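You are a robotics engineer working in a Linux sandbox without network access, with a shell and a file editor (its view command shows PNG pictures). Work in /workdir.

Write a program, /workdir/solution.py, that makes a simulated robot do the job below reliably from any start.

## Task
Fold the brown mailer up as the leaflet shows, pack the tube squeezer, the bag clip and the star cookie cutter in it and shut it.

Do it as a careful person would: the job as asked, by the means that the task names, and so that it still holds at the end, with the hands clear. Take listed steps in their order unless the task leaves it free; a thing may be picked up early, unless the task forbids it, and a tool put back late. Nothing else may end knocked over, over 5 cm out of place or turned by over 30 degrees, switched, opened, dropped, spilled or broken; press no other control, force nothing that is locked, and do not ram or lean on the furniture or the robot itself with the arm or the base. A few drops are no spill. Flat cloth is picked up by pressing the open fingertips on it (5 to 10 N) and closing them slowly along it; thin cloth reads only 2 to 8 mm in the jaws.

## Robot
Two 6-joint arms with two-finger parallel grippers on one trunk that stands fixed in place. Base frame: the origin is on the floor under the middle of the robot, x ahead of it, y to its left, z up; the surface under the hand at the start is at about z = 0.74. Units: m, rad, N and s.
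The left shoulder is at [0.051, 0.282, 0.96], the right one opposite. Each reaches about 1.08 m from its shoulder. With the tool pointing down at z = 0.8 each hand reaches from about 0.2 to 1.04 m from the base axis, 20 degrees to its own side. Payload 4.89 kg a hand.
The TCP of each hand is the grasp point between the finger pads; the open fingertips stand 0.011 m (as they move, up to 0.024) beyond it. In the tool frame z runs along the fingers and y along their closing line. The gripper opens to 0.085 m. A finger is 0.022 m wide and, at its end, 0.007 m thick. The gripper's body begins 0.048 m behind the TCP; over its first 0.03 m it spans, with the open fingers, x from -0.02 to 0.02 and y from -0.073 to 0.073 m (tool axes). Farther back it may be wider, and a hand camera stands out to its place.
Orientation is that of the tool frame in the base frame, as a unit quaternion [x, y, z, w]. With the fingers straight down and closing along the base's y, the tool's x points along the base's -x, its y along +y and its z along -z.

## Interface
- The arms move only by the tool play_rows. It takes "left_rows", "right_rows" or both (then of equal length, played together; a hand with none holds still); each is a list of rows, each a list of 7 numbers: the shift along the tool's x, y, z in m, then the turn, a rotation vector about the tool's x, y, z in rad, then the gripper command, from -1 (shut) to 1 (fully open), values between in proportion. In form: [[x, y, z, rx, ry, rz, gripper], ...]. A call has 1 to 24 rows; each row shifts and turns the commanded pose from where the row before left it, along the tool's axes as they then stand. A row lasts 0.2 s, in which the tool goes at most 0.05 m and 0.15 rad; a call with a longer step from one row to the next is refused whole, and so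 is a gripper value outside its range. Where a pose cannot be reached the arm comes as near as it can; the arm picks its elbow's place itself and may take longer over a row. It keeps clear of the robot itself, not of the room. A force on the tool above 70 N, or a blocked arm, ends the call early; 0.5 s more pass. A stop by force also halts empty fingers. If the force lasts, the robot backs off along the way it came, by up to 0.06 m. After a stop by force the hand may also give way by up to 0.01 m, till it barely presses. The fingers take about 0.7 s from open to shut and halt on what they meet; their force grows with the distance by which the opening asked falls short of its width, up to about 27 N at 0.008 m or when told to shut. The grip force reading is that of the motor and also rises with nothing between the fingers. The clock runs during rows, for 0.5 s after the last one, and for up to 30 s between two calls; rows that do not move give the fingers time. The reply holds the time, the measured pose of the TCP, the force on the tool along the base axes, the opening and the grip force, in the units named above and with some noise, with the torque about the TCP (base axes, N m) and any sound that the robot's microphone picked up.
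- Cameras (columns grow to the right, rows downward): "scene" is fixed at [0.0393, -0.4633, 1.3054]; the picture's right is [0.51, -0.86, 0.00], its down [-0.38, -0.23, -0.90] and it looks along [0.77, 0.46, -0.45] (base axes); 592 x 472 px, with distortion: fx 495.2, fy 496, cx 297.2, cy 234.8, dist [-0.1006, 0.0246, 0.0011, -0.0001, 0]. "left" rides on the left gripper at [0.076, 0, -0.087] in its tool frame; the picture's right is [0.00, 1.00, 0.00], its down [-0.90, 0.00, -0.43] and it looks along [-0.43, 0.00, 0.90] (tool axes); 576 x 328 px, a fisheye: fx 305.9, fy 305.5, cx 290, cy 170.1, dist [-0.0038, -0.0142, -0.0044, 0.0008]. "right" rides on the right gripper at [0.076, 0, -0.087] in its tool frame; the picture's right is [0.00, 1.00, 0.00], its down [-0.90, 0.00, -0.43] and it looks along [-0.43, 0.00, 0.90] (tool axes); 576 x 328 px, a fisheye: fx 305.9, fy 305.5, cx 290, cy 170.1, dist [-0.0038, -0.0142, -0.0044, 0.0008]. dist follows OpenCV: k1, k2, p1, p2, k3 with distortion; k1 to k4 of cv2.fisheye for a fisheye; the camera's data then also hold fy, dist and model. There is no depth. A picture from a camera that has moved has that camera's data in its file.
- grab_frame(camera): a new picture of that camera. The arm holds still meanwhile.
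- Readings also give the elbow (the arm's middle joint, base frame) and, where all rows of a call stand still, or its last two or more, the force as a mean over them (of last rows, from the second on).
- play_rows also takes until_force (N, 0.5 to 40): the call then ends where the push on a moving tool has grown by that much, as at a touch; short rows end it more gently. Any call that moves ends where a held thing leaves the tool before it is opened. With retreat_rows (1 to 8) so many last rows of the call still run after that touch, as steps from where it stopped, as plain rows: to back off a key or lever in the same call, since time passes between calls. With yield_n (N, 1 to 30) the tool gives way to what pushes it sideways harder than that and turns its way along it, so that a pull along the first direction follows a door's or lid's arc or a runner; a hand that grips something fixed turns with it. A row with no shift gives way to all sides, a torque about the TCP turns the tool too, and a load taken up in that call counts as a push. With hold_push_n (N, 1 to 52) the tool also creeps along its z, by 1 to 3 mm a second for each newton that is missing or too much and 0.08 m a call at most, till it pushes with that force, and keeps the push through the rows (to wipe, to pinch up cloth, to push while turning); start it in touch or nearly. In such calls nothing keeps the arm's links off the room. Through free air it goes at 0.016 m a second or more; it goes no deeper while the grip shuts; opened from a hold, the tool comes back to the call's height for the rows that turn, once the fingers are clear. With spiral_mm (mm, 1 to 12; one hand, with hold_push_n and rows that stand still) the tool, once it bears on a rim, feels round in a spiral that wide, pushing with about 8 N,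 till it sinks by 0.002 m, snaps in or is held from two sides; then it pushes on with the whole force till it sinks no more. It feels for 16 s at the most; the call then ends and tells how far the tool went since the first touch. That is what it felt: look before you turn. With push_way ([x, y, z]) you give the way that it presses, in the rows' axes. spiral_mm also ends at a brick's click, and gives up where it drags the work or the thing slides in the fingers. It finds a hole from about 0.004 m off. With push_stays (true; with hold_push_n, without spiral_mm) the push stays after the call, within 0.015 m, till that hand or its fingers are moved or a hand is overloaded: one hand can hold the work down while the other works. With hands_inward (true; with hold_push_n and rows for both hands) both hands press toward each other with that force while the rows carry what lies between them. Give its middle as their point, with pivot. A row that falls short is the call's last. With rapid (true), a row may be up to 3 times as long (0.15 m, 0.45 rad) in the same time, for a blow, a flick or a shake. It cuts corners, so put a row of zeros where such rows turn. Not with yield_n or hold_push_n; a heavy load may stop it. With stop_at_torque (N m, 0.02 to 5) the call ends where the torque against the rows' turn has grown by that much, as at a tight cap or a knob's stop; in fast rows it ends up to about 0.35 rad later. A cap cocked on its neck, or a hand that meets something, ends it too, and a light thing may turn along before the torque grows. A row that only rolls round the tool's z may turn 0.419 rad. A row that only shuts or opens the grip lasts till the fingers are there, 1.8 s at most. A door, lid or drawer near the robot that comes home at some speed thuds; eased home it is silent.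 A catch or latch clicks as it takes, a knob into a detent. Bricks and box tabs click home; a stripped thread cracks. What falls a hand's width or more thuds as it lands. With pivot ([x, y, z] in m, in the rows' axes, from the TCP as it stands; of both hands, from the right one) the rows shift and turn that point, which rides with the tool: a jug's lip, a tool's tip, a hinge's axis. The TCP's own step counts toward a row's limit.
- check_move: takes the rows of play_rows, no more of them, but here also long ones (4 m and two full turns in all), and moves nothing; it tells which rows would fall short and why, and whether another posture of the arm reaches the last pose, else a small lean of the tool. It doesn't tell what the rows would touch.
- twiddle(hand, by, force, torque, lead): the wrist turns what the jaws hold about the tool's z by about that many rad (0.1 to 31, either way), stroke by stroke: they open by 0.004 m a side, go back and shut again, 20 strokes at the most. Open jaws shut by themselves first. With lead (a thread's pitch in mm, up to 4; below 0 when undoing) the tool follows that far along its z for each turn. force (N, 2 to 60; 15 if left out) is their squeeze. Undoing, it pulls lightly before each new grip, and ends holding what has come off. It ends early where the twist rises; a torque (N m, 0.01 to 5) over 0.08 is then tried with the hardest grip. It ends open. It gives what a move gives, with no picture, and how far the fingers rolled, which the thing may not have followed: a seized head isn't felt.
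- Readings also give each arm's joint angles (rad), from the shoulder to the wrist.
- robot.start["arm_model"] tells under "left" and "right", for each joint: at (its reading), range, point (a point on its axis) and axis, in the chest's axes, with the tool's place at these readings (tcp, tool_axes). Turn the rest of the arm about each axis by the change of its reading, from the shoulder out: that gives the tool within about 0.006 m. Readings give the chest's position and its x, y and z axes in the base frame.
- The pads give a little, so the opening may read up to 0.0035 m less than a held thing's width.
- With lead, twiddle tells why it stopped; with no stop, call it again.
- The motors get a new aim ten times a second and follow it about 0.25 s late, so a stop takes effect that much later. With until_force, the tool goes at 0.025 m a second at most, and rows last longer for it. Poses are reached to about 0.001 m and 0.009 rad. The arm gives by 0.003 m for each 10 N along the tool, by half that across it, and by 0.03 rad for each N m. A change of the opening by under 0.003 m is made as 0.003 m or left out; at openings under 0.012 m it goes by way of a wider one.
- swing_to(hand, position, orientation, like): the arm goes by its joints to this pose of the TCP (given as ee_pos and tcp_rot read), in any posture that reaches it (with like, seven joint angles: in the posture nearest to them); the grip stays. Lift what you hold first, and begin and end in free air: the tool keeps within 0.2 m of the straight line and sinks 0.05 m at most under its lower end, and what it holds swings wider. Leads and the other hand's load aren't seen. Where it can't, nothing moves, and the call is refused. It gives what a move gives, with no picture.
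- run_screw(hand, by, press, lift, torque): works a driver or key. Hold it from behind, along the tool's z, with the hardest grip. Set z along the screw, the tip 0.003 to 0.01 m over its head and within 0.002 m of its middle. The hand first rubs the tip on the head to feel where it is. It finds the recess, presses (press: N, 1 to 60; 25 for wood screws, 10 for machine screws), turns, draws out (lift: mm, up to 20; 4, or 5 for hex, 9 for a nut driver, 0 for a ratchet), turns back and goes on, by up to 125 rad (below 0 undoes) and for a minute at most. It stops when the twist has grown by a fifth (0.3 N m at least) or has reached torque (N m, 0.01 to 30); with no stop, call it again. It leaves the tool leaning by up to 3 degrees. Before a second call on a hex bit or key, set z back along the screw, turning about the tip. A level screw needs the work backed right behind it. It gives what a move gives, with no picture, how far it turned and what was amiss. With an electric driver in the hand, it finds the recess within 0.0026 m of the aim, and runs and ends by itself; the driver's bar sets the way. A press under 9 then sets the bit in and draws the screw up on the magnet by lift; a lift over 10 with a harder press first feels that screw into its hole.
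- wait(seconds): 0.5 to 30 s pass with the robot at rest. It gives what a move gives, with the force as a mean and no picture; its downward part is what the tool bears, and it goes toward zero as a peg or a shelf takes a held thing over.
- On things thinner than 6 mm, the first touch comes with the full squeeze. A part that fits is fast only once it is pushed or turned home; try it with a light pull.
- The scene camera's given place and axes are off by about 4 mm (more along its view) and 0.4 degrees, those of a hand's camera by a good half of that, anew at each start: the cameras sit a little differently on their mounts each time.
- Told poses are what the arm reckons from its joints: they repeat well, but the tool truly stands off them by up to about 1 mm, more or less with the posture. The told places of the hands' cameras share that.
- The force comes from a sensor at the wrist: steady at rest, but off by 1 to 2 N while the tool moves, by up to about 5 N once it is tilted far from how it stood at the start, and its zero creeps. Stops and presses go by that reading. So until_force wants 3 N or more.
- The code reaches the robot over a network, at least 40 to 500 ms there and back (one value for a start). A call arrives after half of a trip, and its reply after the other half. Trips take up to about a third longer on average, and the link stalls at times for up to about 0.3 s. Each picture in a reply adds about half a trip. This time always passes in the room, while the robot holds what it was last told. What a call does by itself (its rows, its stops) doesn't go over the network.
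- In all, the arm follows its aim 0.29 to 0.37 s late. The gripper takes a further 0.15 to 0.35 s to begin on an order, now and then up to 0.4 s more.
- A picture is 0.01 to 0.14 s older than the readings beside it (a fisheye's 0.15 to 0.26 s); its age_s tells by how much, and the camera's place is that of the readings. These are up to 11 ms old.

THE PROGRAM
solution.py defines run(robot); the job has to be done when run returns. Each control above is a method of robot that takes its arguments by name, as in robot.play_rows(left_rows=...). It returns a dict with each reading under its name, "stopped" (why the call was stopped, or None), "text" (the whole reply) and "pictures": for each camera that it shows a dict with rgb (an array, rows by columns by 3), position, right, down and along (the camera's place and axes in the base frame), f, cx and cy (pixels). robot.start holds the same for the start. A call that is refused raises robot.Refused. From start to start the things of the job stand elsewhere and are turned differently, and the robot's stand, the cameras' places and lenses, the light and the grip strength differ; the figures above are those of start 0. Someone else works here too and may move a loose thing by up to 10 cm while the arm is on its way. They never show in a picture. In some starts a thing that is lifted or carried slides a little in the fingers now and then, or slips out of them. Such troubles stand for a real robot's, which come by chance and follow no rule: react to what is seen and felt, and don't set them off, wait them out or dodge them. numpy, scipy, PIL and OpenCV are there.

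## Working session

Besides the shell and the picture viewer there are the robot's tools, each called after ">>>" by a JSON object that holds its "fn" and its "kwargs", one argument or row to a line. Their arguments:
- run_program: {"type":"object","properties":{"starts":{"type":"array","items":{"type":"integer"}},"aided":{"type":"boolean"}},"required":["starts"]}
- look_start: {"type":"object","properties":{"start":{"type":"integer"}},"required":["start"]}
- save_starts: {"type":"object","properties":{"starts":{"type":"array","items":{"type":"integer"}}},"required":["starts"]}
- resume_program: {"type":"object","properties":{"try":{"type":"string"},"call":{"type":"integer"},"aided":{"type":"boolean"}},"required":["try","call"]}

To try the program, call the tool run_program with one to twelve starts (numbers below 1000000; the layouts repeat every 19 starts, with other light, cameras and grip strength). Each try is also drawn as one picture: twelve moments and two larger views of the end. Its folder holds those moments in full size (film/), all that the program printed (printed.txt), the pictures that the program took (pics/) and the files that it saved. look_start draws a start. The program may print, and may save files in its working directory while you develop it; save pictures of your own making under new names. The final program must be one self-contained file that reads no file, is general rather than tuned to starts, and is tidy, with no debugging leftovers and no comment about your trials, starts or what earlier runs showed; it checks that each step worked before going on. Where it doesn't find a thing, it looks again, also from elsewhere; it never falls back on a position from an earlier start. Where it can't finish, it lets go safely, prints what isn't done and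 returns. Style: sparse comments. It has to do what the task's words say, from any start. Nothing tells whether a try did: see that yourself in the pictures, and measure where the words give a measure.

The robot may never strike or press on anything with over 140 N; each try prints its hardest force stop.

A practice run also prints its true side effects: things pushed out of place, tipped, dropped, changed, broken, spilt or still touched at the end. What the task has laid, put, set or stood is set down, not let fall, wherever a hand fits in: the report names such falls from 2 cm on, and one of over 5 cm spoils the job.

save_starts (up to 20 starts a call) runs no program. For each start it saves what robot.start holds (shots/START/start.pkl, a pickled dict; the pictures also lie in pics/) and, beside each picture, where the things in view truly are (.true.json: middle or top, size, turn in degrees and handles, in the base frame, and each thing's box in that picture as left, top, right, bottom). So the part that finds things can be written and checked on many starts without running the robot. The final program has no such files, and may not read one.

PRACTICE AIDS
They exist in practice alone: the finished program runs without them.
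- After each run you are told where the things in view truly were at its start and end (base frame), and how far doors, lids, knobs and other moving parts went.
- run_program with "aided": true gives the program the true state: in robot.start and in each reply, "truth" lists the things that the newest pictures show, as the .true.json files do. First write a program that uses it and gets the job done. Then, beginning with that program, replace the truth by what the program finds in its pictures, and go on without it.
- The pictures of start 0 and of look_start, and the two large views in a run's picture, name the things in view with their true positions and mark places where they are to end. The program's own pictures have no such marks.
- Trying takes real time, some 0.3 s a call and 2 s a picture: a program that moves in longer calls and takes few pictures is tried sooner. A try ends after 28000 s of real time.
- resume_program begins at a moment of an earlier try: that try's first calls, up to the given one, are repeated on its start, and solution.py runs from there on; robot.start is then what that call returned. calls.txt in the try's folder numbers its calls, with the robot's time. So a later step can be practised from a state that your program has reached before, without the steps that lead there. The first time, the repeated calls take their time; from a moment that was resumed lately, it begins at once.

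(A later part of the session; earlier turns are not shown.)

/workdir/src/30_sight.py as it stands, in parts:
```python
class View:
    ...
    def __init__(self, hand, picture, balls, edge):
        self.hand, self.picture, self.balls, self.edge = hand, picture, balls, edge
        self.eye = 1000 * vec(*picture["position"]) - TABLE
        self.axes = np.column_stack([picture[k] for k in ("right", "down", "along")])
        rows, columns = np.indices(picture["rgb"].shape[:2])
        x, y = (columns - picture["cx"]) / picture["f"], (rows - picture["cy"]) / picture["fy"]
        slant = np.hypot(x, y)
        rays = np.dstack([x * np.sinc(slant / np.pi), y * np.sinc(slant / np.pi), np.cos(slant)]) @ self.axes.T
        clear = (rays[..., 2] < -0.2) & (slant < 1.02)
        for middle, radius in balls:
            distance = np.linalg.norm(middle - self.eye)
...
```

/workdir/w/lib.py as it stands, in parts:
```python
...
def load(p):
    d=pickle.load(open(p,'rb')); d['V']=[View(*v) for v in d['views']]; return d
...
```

```bash
cd /workdir && sed -n 830,1249p solution.py
```

```text
            views = [View(v.hand, v.picture, v.balls, self.edge) for v in views]
            if self.locate(views, [{}], True):
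                break
        else:
            raise Failed("the mailer cannot be found")
        for thing in THINGS:
            self.seek(thing, views)
        self.across = Frame(max(self.edge + 150, 540), 100, 0)
        self.facing = Frame(max(self.edge + 110, 490), 120, -90)

    def until(self, task, done, step, tries=3):
        for _ in range(tries):
            if done():
                return
            step()
        if not done():
            raise Failed(f"could not {task}")

    # Handling the things

    def width(self, thing):
        return HEIGHT if self.on_edge[thing] else WIDTH[thing]

    def grip_place(self, thing):
        """The grip on a thing that best keeps the fingers off the others, as a frame, and how good it is."""
        place = self.things[thing]
        others = [(other, p) for other, p in self.things.items() if other != thing]

        def worth(grip):
            tips = grip.out([(0, s * (self.width(thing) / 2 + 15), 0) for s in (1, -1)])
            gaps = [np.linalg.norm(np.maximum(np.abs(p.into(tip)[:2]) - vec(LENGTH[other], WIDTH[other]) / 2, 0))
                    for other, p in others for tip in tips]
            return min(18, *gaps) - abs(grip.yaw) / 20

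        step = 36 if thing == STAR and not self.on_edge[thing] else 180
        grips = [Frame(*place.origin[:2], place.yaw + deg) for deg in range(0, 360, step)]
        grip = max((g for g in grips if abs(g.yaw) < 110), key=worth)
        return grip, worth(grip)

    def inside(self, thing):
        return self.angles["front"] > 45 and (np.abs(self.place.into(self.things[thing].origin)[:2]) < (86, 50)).all()

    def grasp(self, thing, height):
        """Takes a thing, looking at it from close by first. Returns the hand."""
        arms, axes = self.arms, down(-EX)
        for _ in range(8):
            grip, low = self.grip_place(thing)[0], CARD * self.inside(thing)
            hand = "left" if grip.origin[1] > self.facing.origin[1] - 60 else "right"
            self.make_room(OTHER[hand], grip.origin)
            self.travel({hand: (110 * EZ, axes, WIDTH[thing] + 22)}, grip, height)
            if not self.spot(thing, [self.view(hand)], low):
                self.seek(thing)
                continue
            arms.frame = self.grip_place(thing)[0]
            if not arms.frame.near(grip, 25, 180):
                continue
            wide, tight = self.width(thing) + 22, self.width(thing) - 14
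            arms.move({hand: [(80 * EZ, axes, wide), (28 * EZ, axes, wide)]}, step=25, rest=0)
            if not arms.move({hand: ((4 + low) * EZ, axes, wide)}, step=5, rest=1, until_force=8):
                sink = finger_length(tight) - finger_length(self.width(thing))
                arms.move({hand: ((4 + low - sink) * EZ, axes, tight)}, rest=4)
                if arms.opening(hand) > tight + 4:
                    arms.carrier = hand
                    return hand
            arms.shift(hand, 0 * EZ, wide, rest=3)
        raise Failed(f"could not grip the {thing}")

    def make_room(self, hand, point):
        """Moves an idle hand up and aside if it is near a point."""
        self.arms.frame = ROOM
        tip = self.arms.pose(hand)[0]
        if (tip[1] - point[1]) * SIDE[hand] < 260:
            self.travel({hand: (vec(min(tip[0], 650), point[1] + 300 * SIDE[hand], 260), down(-EX), OPEN)})

    def bring(self, thing, path, to, low):
        """Carries the thing in the hand through points to the frame `to`, sets it down and looks where it lies."""
        arms, hand, axes = self.arms, self.arms.carrier, down(-EX)
        arms.frame = to
        point, first, tight = arms.pose(hand)
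        legs = [(vec(*point[:2], path[0][2]), first, tight)] + [(to.into(p), axes, tight) for p in path]
        if arms.move({hand: legs}, step=25):
            self.fallen.add(thing)
        else:
            self.things[thing] = to
            self.spot(thing, [self.view(hand)], path[-1][2] - 4)
            slid = np.clip(to.into(self.things[thing].origin)[0], -20, 20)
            arms.move({hand: [(vec(-slid, 0, z), axes, tight) for z in (path[-1][2], low + 14)]}, rest=0, until_force=5)
        self.set_down(tight + 21)
        self.things[thing] = Frame(*to.out(arms.tip(hand))[:2], to.yaw)
        arms.move({hand: (vec(*arms.pose(hand)[0][:2], 105), *arms.pose(hand)[1:])}, step=25, free=True)
        self.check(thing, hand, low)

    def set_down(self, width):
        """Lowers what is still in the hand till it rests, and lets go."""
        arms = self.arms
        hand, arms.carrier = arms.carrier, None
        point, axes, tight = arms.pose(hand)
        if arms.opening(hand) > tight + 4:
            arms.move({hand: (vec(*point[:2], 1.5), axes, tight)}, step=2.5, rest=1, until_force=4)
        arms.shift(hand, 0 * EZ, width, rest=3)

    def in_the_way(self, thing):
        x, y, _ = self.things[thing].origin
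        blank = self.place.out(np.vstack(mailer_solids({})))
        swept = np.vstack([blank + way - self.place.out(MIDDLE) for way in self.course()])
        gap = -cv2.pointPolygonTest(cv2.convexHull(swept[:, :2].astype("f4")), (x, y), True)
        return gap < LENGTH[thing] / 2 + 5 or -190 < y < 465

    def park(self, thing):
        hand = self.grasp(thing, 110)
        others = [p.origin for other, p in self.things.items() if other != thing]
        ys = (520, 600) if hand == "left" else (-330, -440)
        spots = [vec(self.edge + x, y, 0) for y in ys for x in (80, 200)]
        spot = max(spots, key=lambda s: min(110, *(np.linalg.norm(s - other) for other in others)))
        self.bring(thing, [spot + 32 * EZ], Frame(*spot[:2], 0), 0)

    def check(self, thing, hand, low=0):
        """Looks at where a thing lies now, from the hand that has just left it."""
        if not self.spot(thing, [self.view(hand)], low):
            self.seek(thing)

    def clear_table(self):
        def blocking():
            return [thing for thing in THINGS if self.in_the_way(thing)]

        self.until("clear the table", lambda: not blocking(),
                   lambda: self.park(max(blocking(), key=lambda thing: self.grip_place(thing)[1] // 6)), 7)

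    # Placing and holding the mailer

    def course(self):
        """The way of the blank's middle to the workplace, keeping away from the back of the table."""
        now, to = self.place.out(MIDDLE), self.across.out(MIDDLE)
        return [now, vec(min(now[0], to[0]), to[1], 0), to]

    def drag(self):
        """Slides and turns the flat blank toward the workplace under two fingers."""
        arms, now, course = self.arms, self.place, self.course()
        spin = np.clip(1.08 * wrap(self.across.yaw - now.yaw), -65, 65)
        way = [(point, 0) for point in course] + [(course[-1], deg) for deg in np.linspace(0, spin, 7)[1:]]
        tracks = np.stack([point + (DRAG_SPOTS - MIDDLE) @ turn(EZ, now.yaw + deg).T for point, deg in way], axis=1)
        tracks = [t for t in tracks if t[:, 0].min() > self.edge + 20 and t[:, 0].max() < min(self.edge + 400, 900)]
        if len(tracks) < 2:
            raise Failed("the blank is out of reach")

        def worth(pair):
            reach = max(np.linalg.norm(t[:, :2] - (51, 282 * SIDE[hand]), axis=1).max() for hand, t in zip(HANDS, pair))
            return (pair[0] - pair[1])[:, 1].min() - 2 * max(reach - 820, 0)

        pair = max(((a, b) for a in tracks for b in tracks), key=worth)

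        def poses(index, heights):
            return {hand: [(track[i] + z * EZ, turn(EZ, way[i][1] - spin / 2) @ down(-EX), 0) for i in index]
                    for hand, track, z in zip(HANDS, pair, heights)}

        self.travel({hand: path[0] for hand, path in poses([0], (12, 12)).items()}, height=100)
        arms.move(poses([0], (-1.5, -1.5)), step=4)
        even = [np.clip(0.3 * (arms.force(hand)[2] - 6) - 1.5, -3.5, 1) for hand in HANDS]
        arms.move(poses(range(len(way)), even), step=3)
        arms.move({hand: (arms.pose(hand)[0] + 40 * EZ, *arms.pose(hand)[1:]) for hand in HANDS}, step=15, rest=0)
        self.place = Frame(*(course[-1] - turn(EZ, now.yaw + spin) @ MIDDLE)[:2], now.yaw + spin)
        self.look()

    def lay_across(self):
        def step():
            self.clear_table()
            self.look()
            self.drag()

        self.until("slide the blank into place", lambda: self.place.near(self.across, 25, 6), step, 9)

    def slide(self, to):
        self.release()
        self.make_room("left", np.maximum(self.place.origin, to.origin))
        self.arms.frame = self.place
        carry(self.arms, to)
        self.place = self.arms.frame
        self.look()

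    def bring_to(self, to):
        """Sees to it that the mailer is at a workplace."""
        if not self.place.near(to, 40, 10):
            self.release()
            if self.angles["front"] < 60:
                self.lay_across()
            else:
                self.until("slide the tray into place", lambda: self.place.near(to, 20, 6), lambda: self.slide(to))

    def hold(self, hand, to, point, axes, push):
        """Holds the mailer down at a workplace with one hand."""
        def step():
            if self.holder:
                self.release()
                self.look()
            self.bring_to(to)
            self.watch(HANDS)
            self.arms.frame, self.holder, meant = self.place, hand, self.place
            firm = press(self.arms, hand, point, axes, push)
            self.look()
            if not (firm and self.place.near(meant, 6, 4)):
                self.release()

        def done():
            self.arms.frame = self.place
            return self.holder == hand and self.place.near(to, 45, 12) and bear(self.arms, hand, push)

        self.until("hold the mailer down", done, step)

    def hold_base(self, hand):
        out = outward(hand)
        self.hold(hand, self.facing, 32 * out + CARD * EZ, down(out, 15), -38 * EZ)

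    def release(self):
        if self.holder:
            hand, self.holder = self.holder, None
            self.arms.shift(hand, 16 * EZ, step=6, rest=0)
            self.arms.shift(hand, 110 * EZ, free=True)

    # Folding

    def fold_front(self):
        def step():
            self.hold("left", self.across, vec(0, 28, CARD), down(EY, 20), -42 * EZ)
            raise_front(self.arms)
            self.release()
            self.look(*({"front": deg, "left front ear": ear, "right front ear": ear}
                        for deg, ear in ((85, -10), (45, 0), (5, 0))))

        self.until("raise the front wall", lambda: self.angles["front"] > 72, step, 4)

    def fold_back(self):
        arms, angles = self.arms, self.angles

        def step():
            self.hold("right", self.across, vec(0, -24, CARD), down(-EY, 4), -34 * EZ)
            if angles["back"] + angles["lid"] < 22:
                lift_lid(arms)
                self.look({"back": 29, "lid": 13}, {"back": 0, "lid": 3})
            else:
                before = {name: angles[name] for name in ("back", "lid")}
                raise_back(arms, angles["back"], angles["lid"])
                self.release()
                self.look({"back": 80, "lid": -45, "left back ear": -13, "right back ear": -13}, before)

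        self.until("raise the back wall", lambda: angles["back"] > 68, step, 6)

    def fold_ears(self, hand):
        ears = {1: f"{hand} back ear", -1: f"{hand} front ear"}

        def step():
            self.hold_base(OTHER[hand])
            before = {name: self.angles[name] for name in ears.values()}
            for end, name in ears.items():
                if before[name] < 60:
                    turn_ear(self.arms, hand, end)
            square = dict.fromkeys(before, 90)
            self.look(square, *({**square, name: deg} for name, deg in before.items()), before)

        self.until(f"turn the {hand} ears in", lambda: min(self.angles[name] for name in ears.values()) > 60, step)

    def fix(self, angles):
        self.angles.update(angles)
        self.loose -= set(angles)

    def fold_side(self, hand):
        arms, angles = self.arms, self.angles
        names = [f"{hand} {part}" for part in ("outer", "top", "inner")]
        outer, top, inner = names

        def state(*degrees):
            return dict(zip(names, degrees))

        def step():
            self.hold_base(OTHER[hand])
            if angles[outer] < 30 or angles[top] + angles[inner] < 40:
                for end, wall in ((-1, "front"), (1, "back")):
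                    if angles[wall] < 84 and angles[outer] < 30:
                        stroke_ear(arms, hand, end)
                arms.shift(hand, 140 * outward(hand), rest=0)
                raise_side(arms, hand)
                self.look(state(50, 18, 42), state(20, 5, 25), state(0, 0, 8))
            else:
                clicked = roll_side(arms, hand, angles[outer], angles[top] + angles[inner])
                self.look(state(90, 90, 90), state(50, 33, 70))
                if clicked and angles[outer] > 80:
                    self.fix({**state(90, 90, 90), "front": 89, "back": 89})

        self.until(f"lock the {hand} side wall", lambda: angles[outer] > 80 and outer not in self.loose, step, 7)

    def fold_wing(self, hand):
        name, angles = f"{hand} wing", self.angles

        def step():
            self.hold_base(OTHER[hand])
            fold_wing(self.arms, hand, angles["back"] + angles["lid"], 151 if angles[name] < 60 else 162)
            self.release()
            self.look({name: 95}, {name: 50}, {name: 5})

        self.until(f"fold the {hand} wing", lambda: angles[name] > 89, step)
        self.fix({name: 96})

    def fold(self):
        self.take_stock()
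        self.calibrate()
        self.clear_table()
        self.lay_across()
        self.calibrate()
        self.fold_front()
        self.fold_back()
        for hand in ("right", "left"):
            self.fold_ears(hand)
        for hand in ("left", "right"):
            self.fold_side(hand)
        for hand in ("right", "left"):
            self.fold_wing(hand)

    # Packing and shutting

    def corners(self, thing):
        return self.place.into(self.things[thing].out(np.vstack(thing_solids(thing, 0, self.on_edge[thing]))))

    def stowed(self, thing):
        """Whether a thing lies in the tray: clear of the flap's way, or too near a side wall to be gripped anew."""
        x, y, _ = self.corners(thing).T
        return self.inside(thing) and (abs(x.mean()) > 30 or -43 < y.min() and y.max() < 54)

    def put_in(self, thing):
        self.look()
        self.bring_to(self.facing)
        x, y, _ = self.place.into(self.things[thing].origin)
        if not self.inside(thing) and abs(x) < 170 and abs(y) < 130:  # no room for the hand beside the tray
            self.slide(Frame(*self.place.out((x - np.copysign(190, x), 0, 0))[:2], self.place.yaw))
        hand = self.grasp(thing, 190)
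        x, y = SLOTS[thing][0], 3.5
        path = [(x, y, 88)]
        if not self.inside(thing):
            out = outward(hand)[0]
            far = np.linalg.norm(self.things[thing].origin - self.place.origin) > 240
            path = [(190 * out, -14, 32 if far else 88), (150 * out, -14, 88), (x, -14, 88), (x, y, 76)]
        to = Frame(*self.place.out((x, y, 0))[:2], self.place.yaw + 90)
        self.bring(thing, self.place.out(path), to, CARD)

    def push_aside(self, thing):
        """Pushes a thing from the middle of the tray toward a side wall, where the open hand does not fit."""
        arms, axes, side = self.arms, down(-EY), np.sign(SLOTS[thing][1])
        hand = "right" if side > 0 else "left"
        corners = self.corners(thing)
        y = corners[:, 1].mean()
        start, end = side * ((side * corners[:, 0]).min() - 18), SLOTS[thing][1] - side * (self.width(thing) / 2 + 10.5)
        self.make_room(OTHER[hand], self.place.origin)
        self.travel({hand: (vec(start, y, 30), axes, 0)}, self.place, 100)
        if not arms.move({hand: (vec(start, y, 7), axes, 0)}, step=5, rest=0, until_force=6):
            arms.move({hand: [(vec(x, y, 7), axes, 0) for x in (end, end - 6 * side)]}, step=5, rest=0)
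        arms.move({hand: [(vec(end - 6 * side, y, 70), axes, 0), (vec(end / 2, y, 110), axes, 60)]}, free=True)
        self.check(thing, hand, CARD)

    def pack(self, thing):
        def done():
            x = self.corners(thing)[:, 0]
            return self.stowed(thing) and (thing == STAR or np.ptp(x) > 65 or x.mean() / SLOTS[thing][1] > 0.9)

        def step():
            if self.stowed(thing):
                self.push_aside(thing)
            else:
                self.put_in(thing)

        self.until(f"pack the {thing}", done, step, 7)

    def shut(self):
        arms, angles = self.arms, self.angles

        def step():
            self.hold("right", self.facing, vec(99.5, 0, 65), down(EX, 20), vec(-5, 0, -36))
            slope = angles["back"] + angles["lid"]
            if angles["flap"] < 45:
                fold_flap(arms, slope, angles["flap"])
                self.look({"flap": 65}, {"flap": 10})
                return
            if slope < 150:
                lower_lid(arms, slope, angles["flap"])
            self.look({"lid": 90, "flap": 90}, {"lid": 65, "flap": 100}, {"lid": 25, "flap": 70})
            if angles["lid"] > 58:
                press(arms, "left", vec(0, -28, 65), down(-EX), -10 * EZ)
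                arms.wait(4)
                self.pressed_home = arms.tip("left")[2] < 65
                arms.shift("left", 40 * EZ, step=10, rest=0)
                self.release()
                self.look({"lid": 91, "flap": 89}, {"lid": 65, "flap": 100}, {"lid": 25, "flap": 70})

        self.look()
        self.make_room("right", self.place.origin)
        self.travel({"left": (vec(0, -8, 110), down(-EY), OPEN)}, self.place)
        for thing in THINGS:
            self.check(thing, "left", CARD)
        for thing in THINGS:
            if not self.stowed(thing):
                self.pack(thing)
        self.until("shut the lid", lambda: self.pressed_home and angles["lid"] > 80, step, 6)

    def let_go(self):
        if self.arms.carrier:
            self.set_down(60)
        self.release()
        for hand in HANDS:
            point, axes, width = self.arms.pose(hand)
            self.arms.move({hand: [(vec(*point[:2], z), axes, max(width, 24)) for z in (point[2], max(point[2], 230))]})


def run(robot):
    job = Job(robot)
    steps = [("fold the mailer", job.fold), *((f"pack the {t}", lambda t=t: job.pack(t)) for t in THINGS),
             ("shut the mailer", job.shut)]
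    try:
        while steps:
            steps[0][1]()
            steps.pop(0)
    except (Failed, robot.Refused) as reason:
        print(f"Stopped: {reason}. Not done: {', '.join(name for name, _ in steps)}.")
        job.let_go()
```

View /workdir/runs/056_start103/film.png

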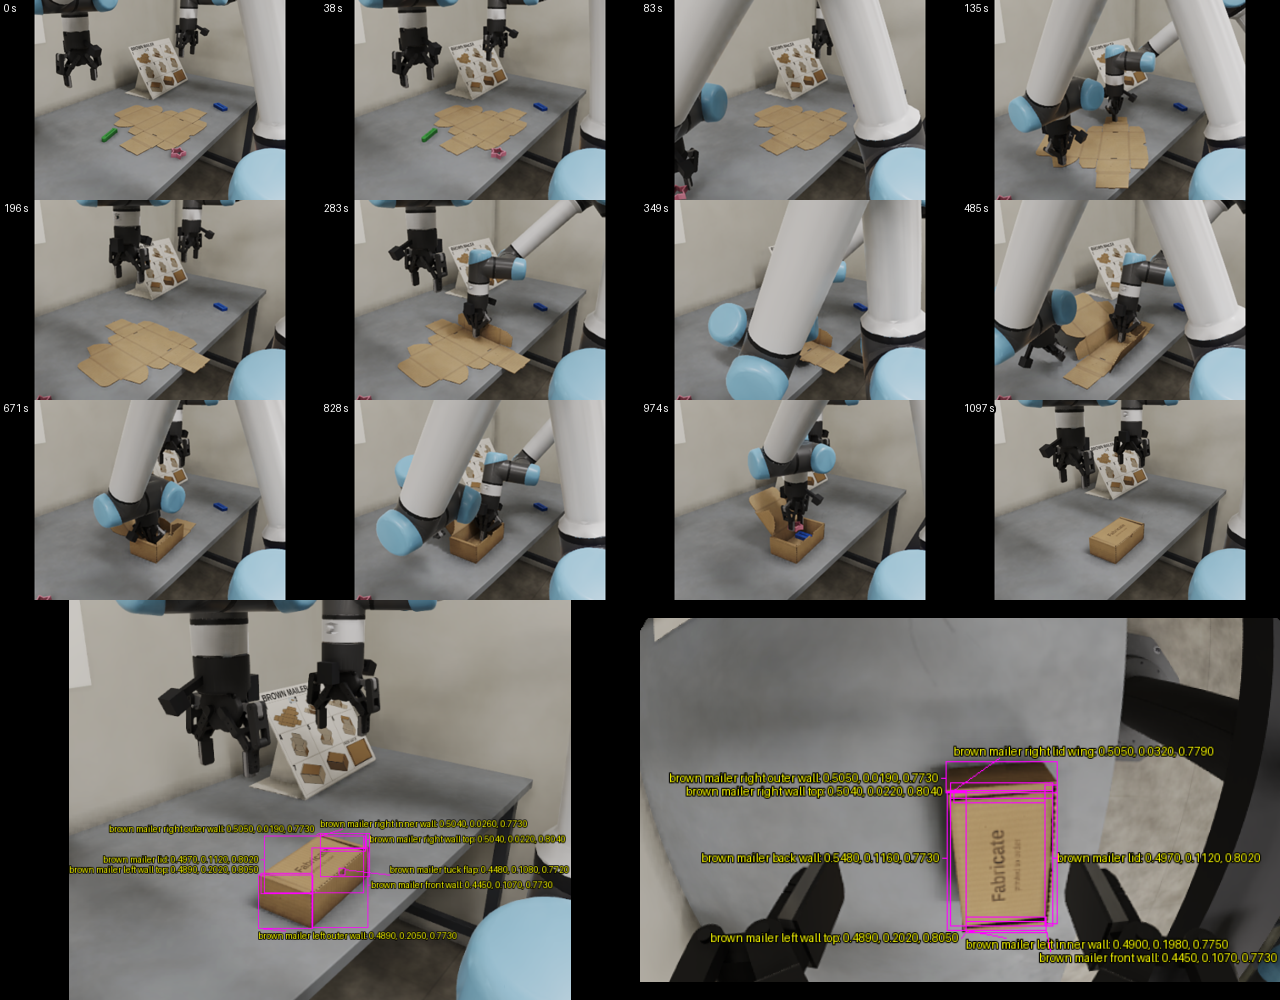

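```bash
cd /workdir && cat > w/mosaic056.py <<'E'
import sys, glob, json, os, numpy as np, cv2
run = sys.argv[1]
dirs = sorted(glob.glob(f"runs/{run}_start*"))
ins, ends = [], []
for d in dirs:
    js = sorted(glob.glob(d + "/pics/*_left.json"), key=lambda p: int(os.path.basename(p).split("_")[0]))
    low = [j for j in js if json.load(open(j))["position"][2] < 0.99]
    im = cv2.imread(low[-1][:-5] + ".png")[:, 88:488].copy()
    cv2.putText(im, d[-3:] + " " + os.path.basename(low[-1])[:3], (5, 20), 0, 0.6, (0, 255, 255), 2)
    ins.append(im)
    f = sorted(glob.glob(d + "/film/11_*.png"))[0]
    im = cv2.imread(f)
    h, w = im.shape[:2]
    im = cv2.resize(im, (400, int(400 * h / w)))
    cv2.putText(im, d[-3:], (5, 20), 0, 0.6, (0, 255, 255), 2)
    ends.append(im)
def grid(ims, n=4):
    ims = ims + [np.zeros_like(ims[0])] * (-len(ims) % n)
    return np.vstack([np.hstack(ims[i:i + n]) for i in range(0, len(ims), n)])
cv2.imwrite(f"w/inside_{run}.png", grid(ins))
cv2.imwrite(f"w/ends_{run}.png", grid(ends))
E
python3 w/mosaic056.py 056 && ls -la w/inside_056.png w/ends_056.png
```

```text
-rw-r--r-- 1 agent agent  882828 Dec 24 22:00 w/ends_056.png
-rw-r--r-- 1 agent agent 1746907 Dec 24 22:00 w/inside_056.png
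```

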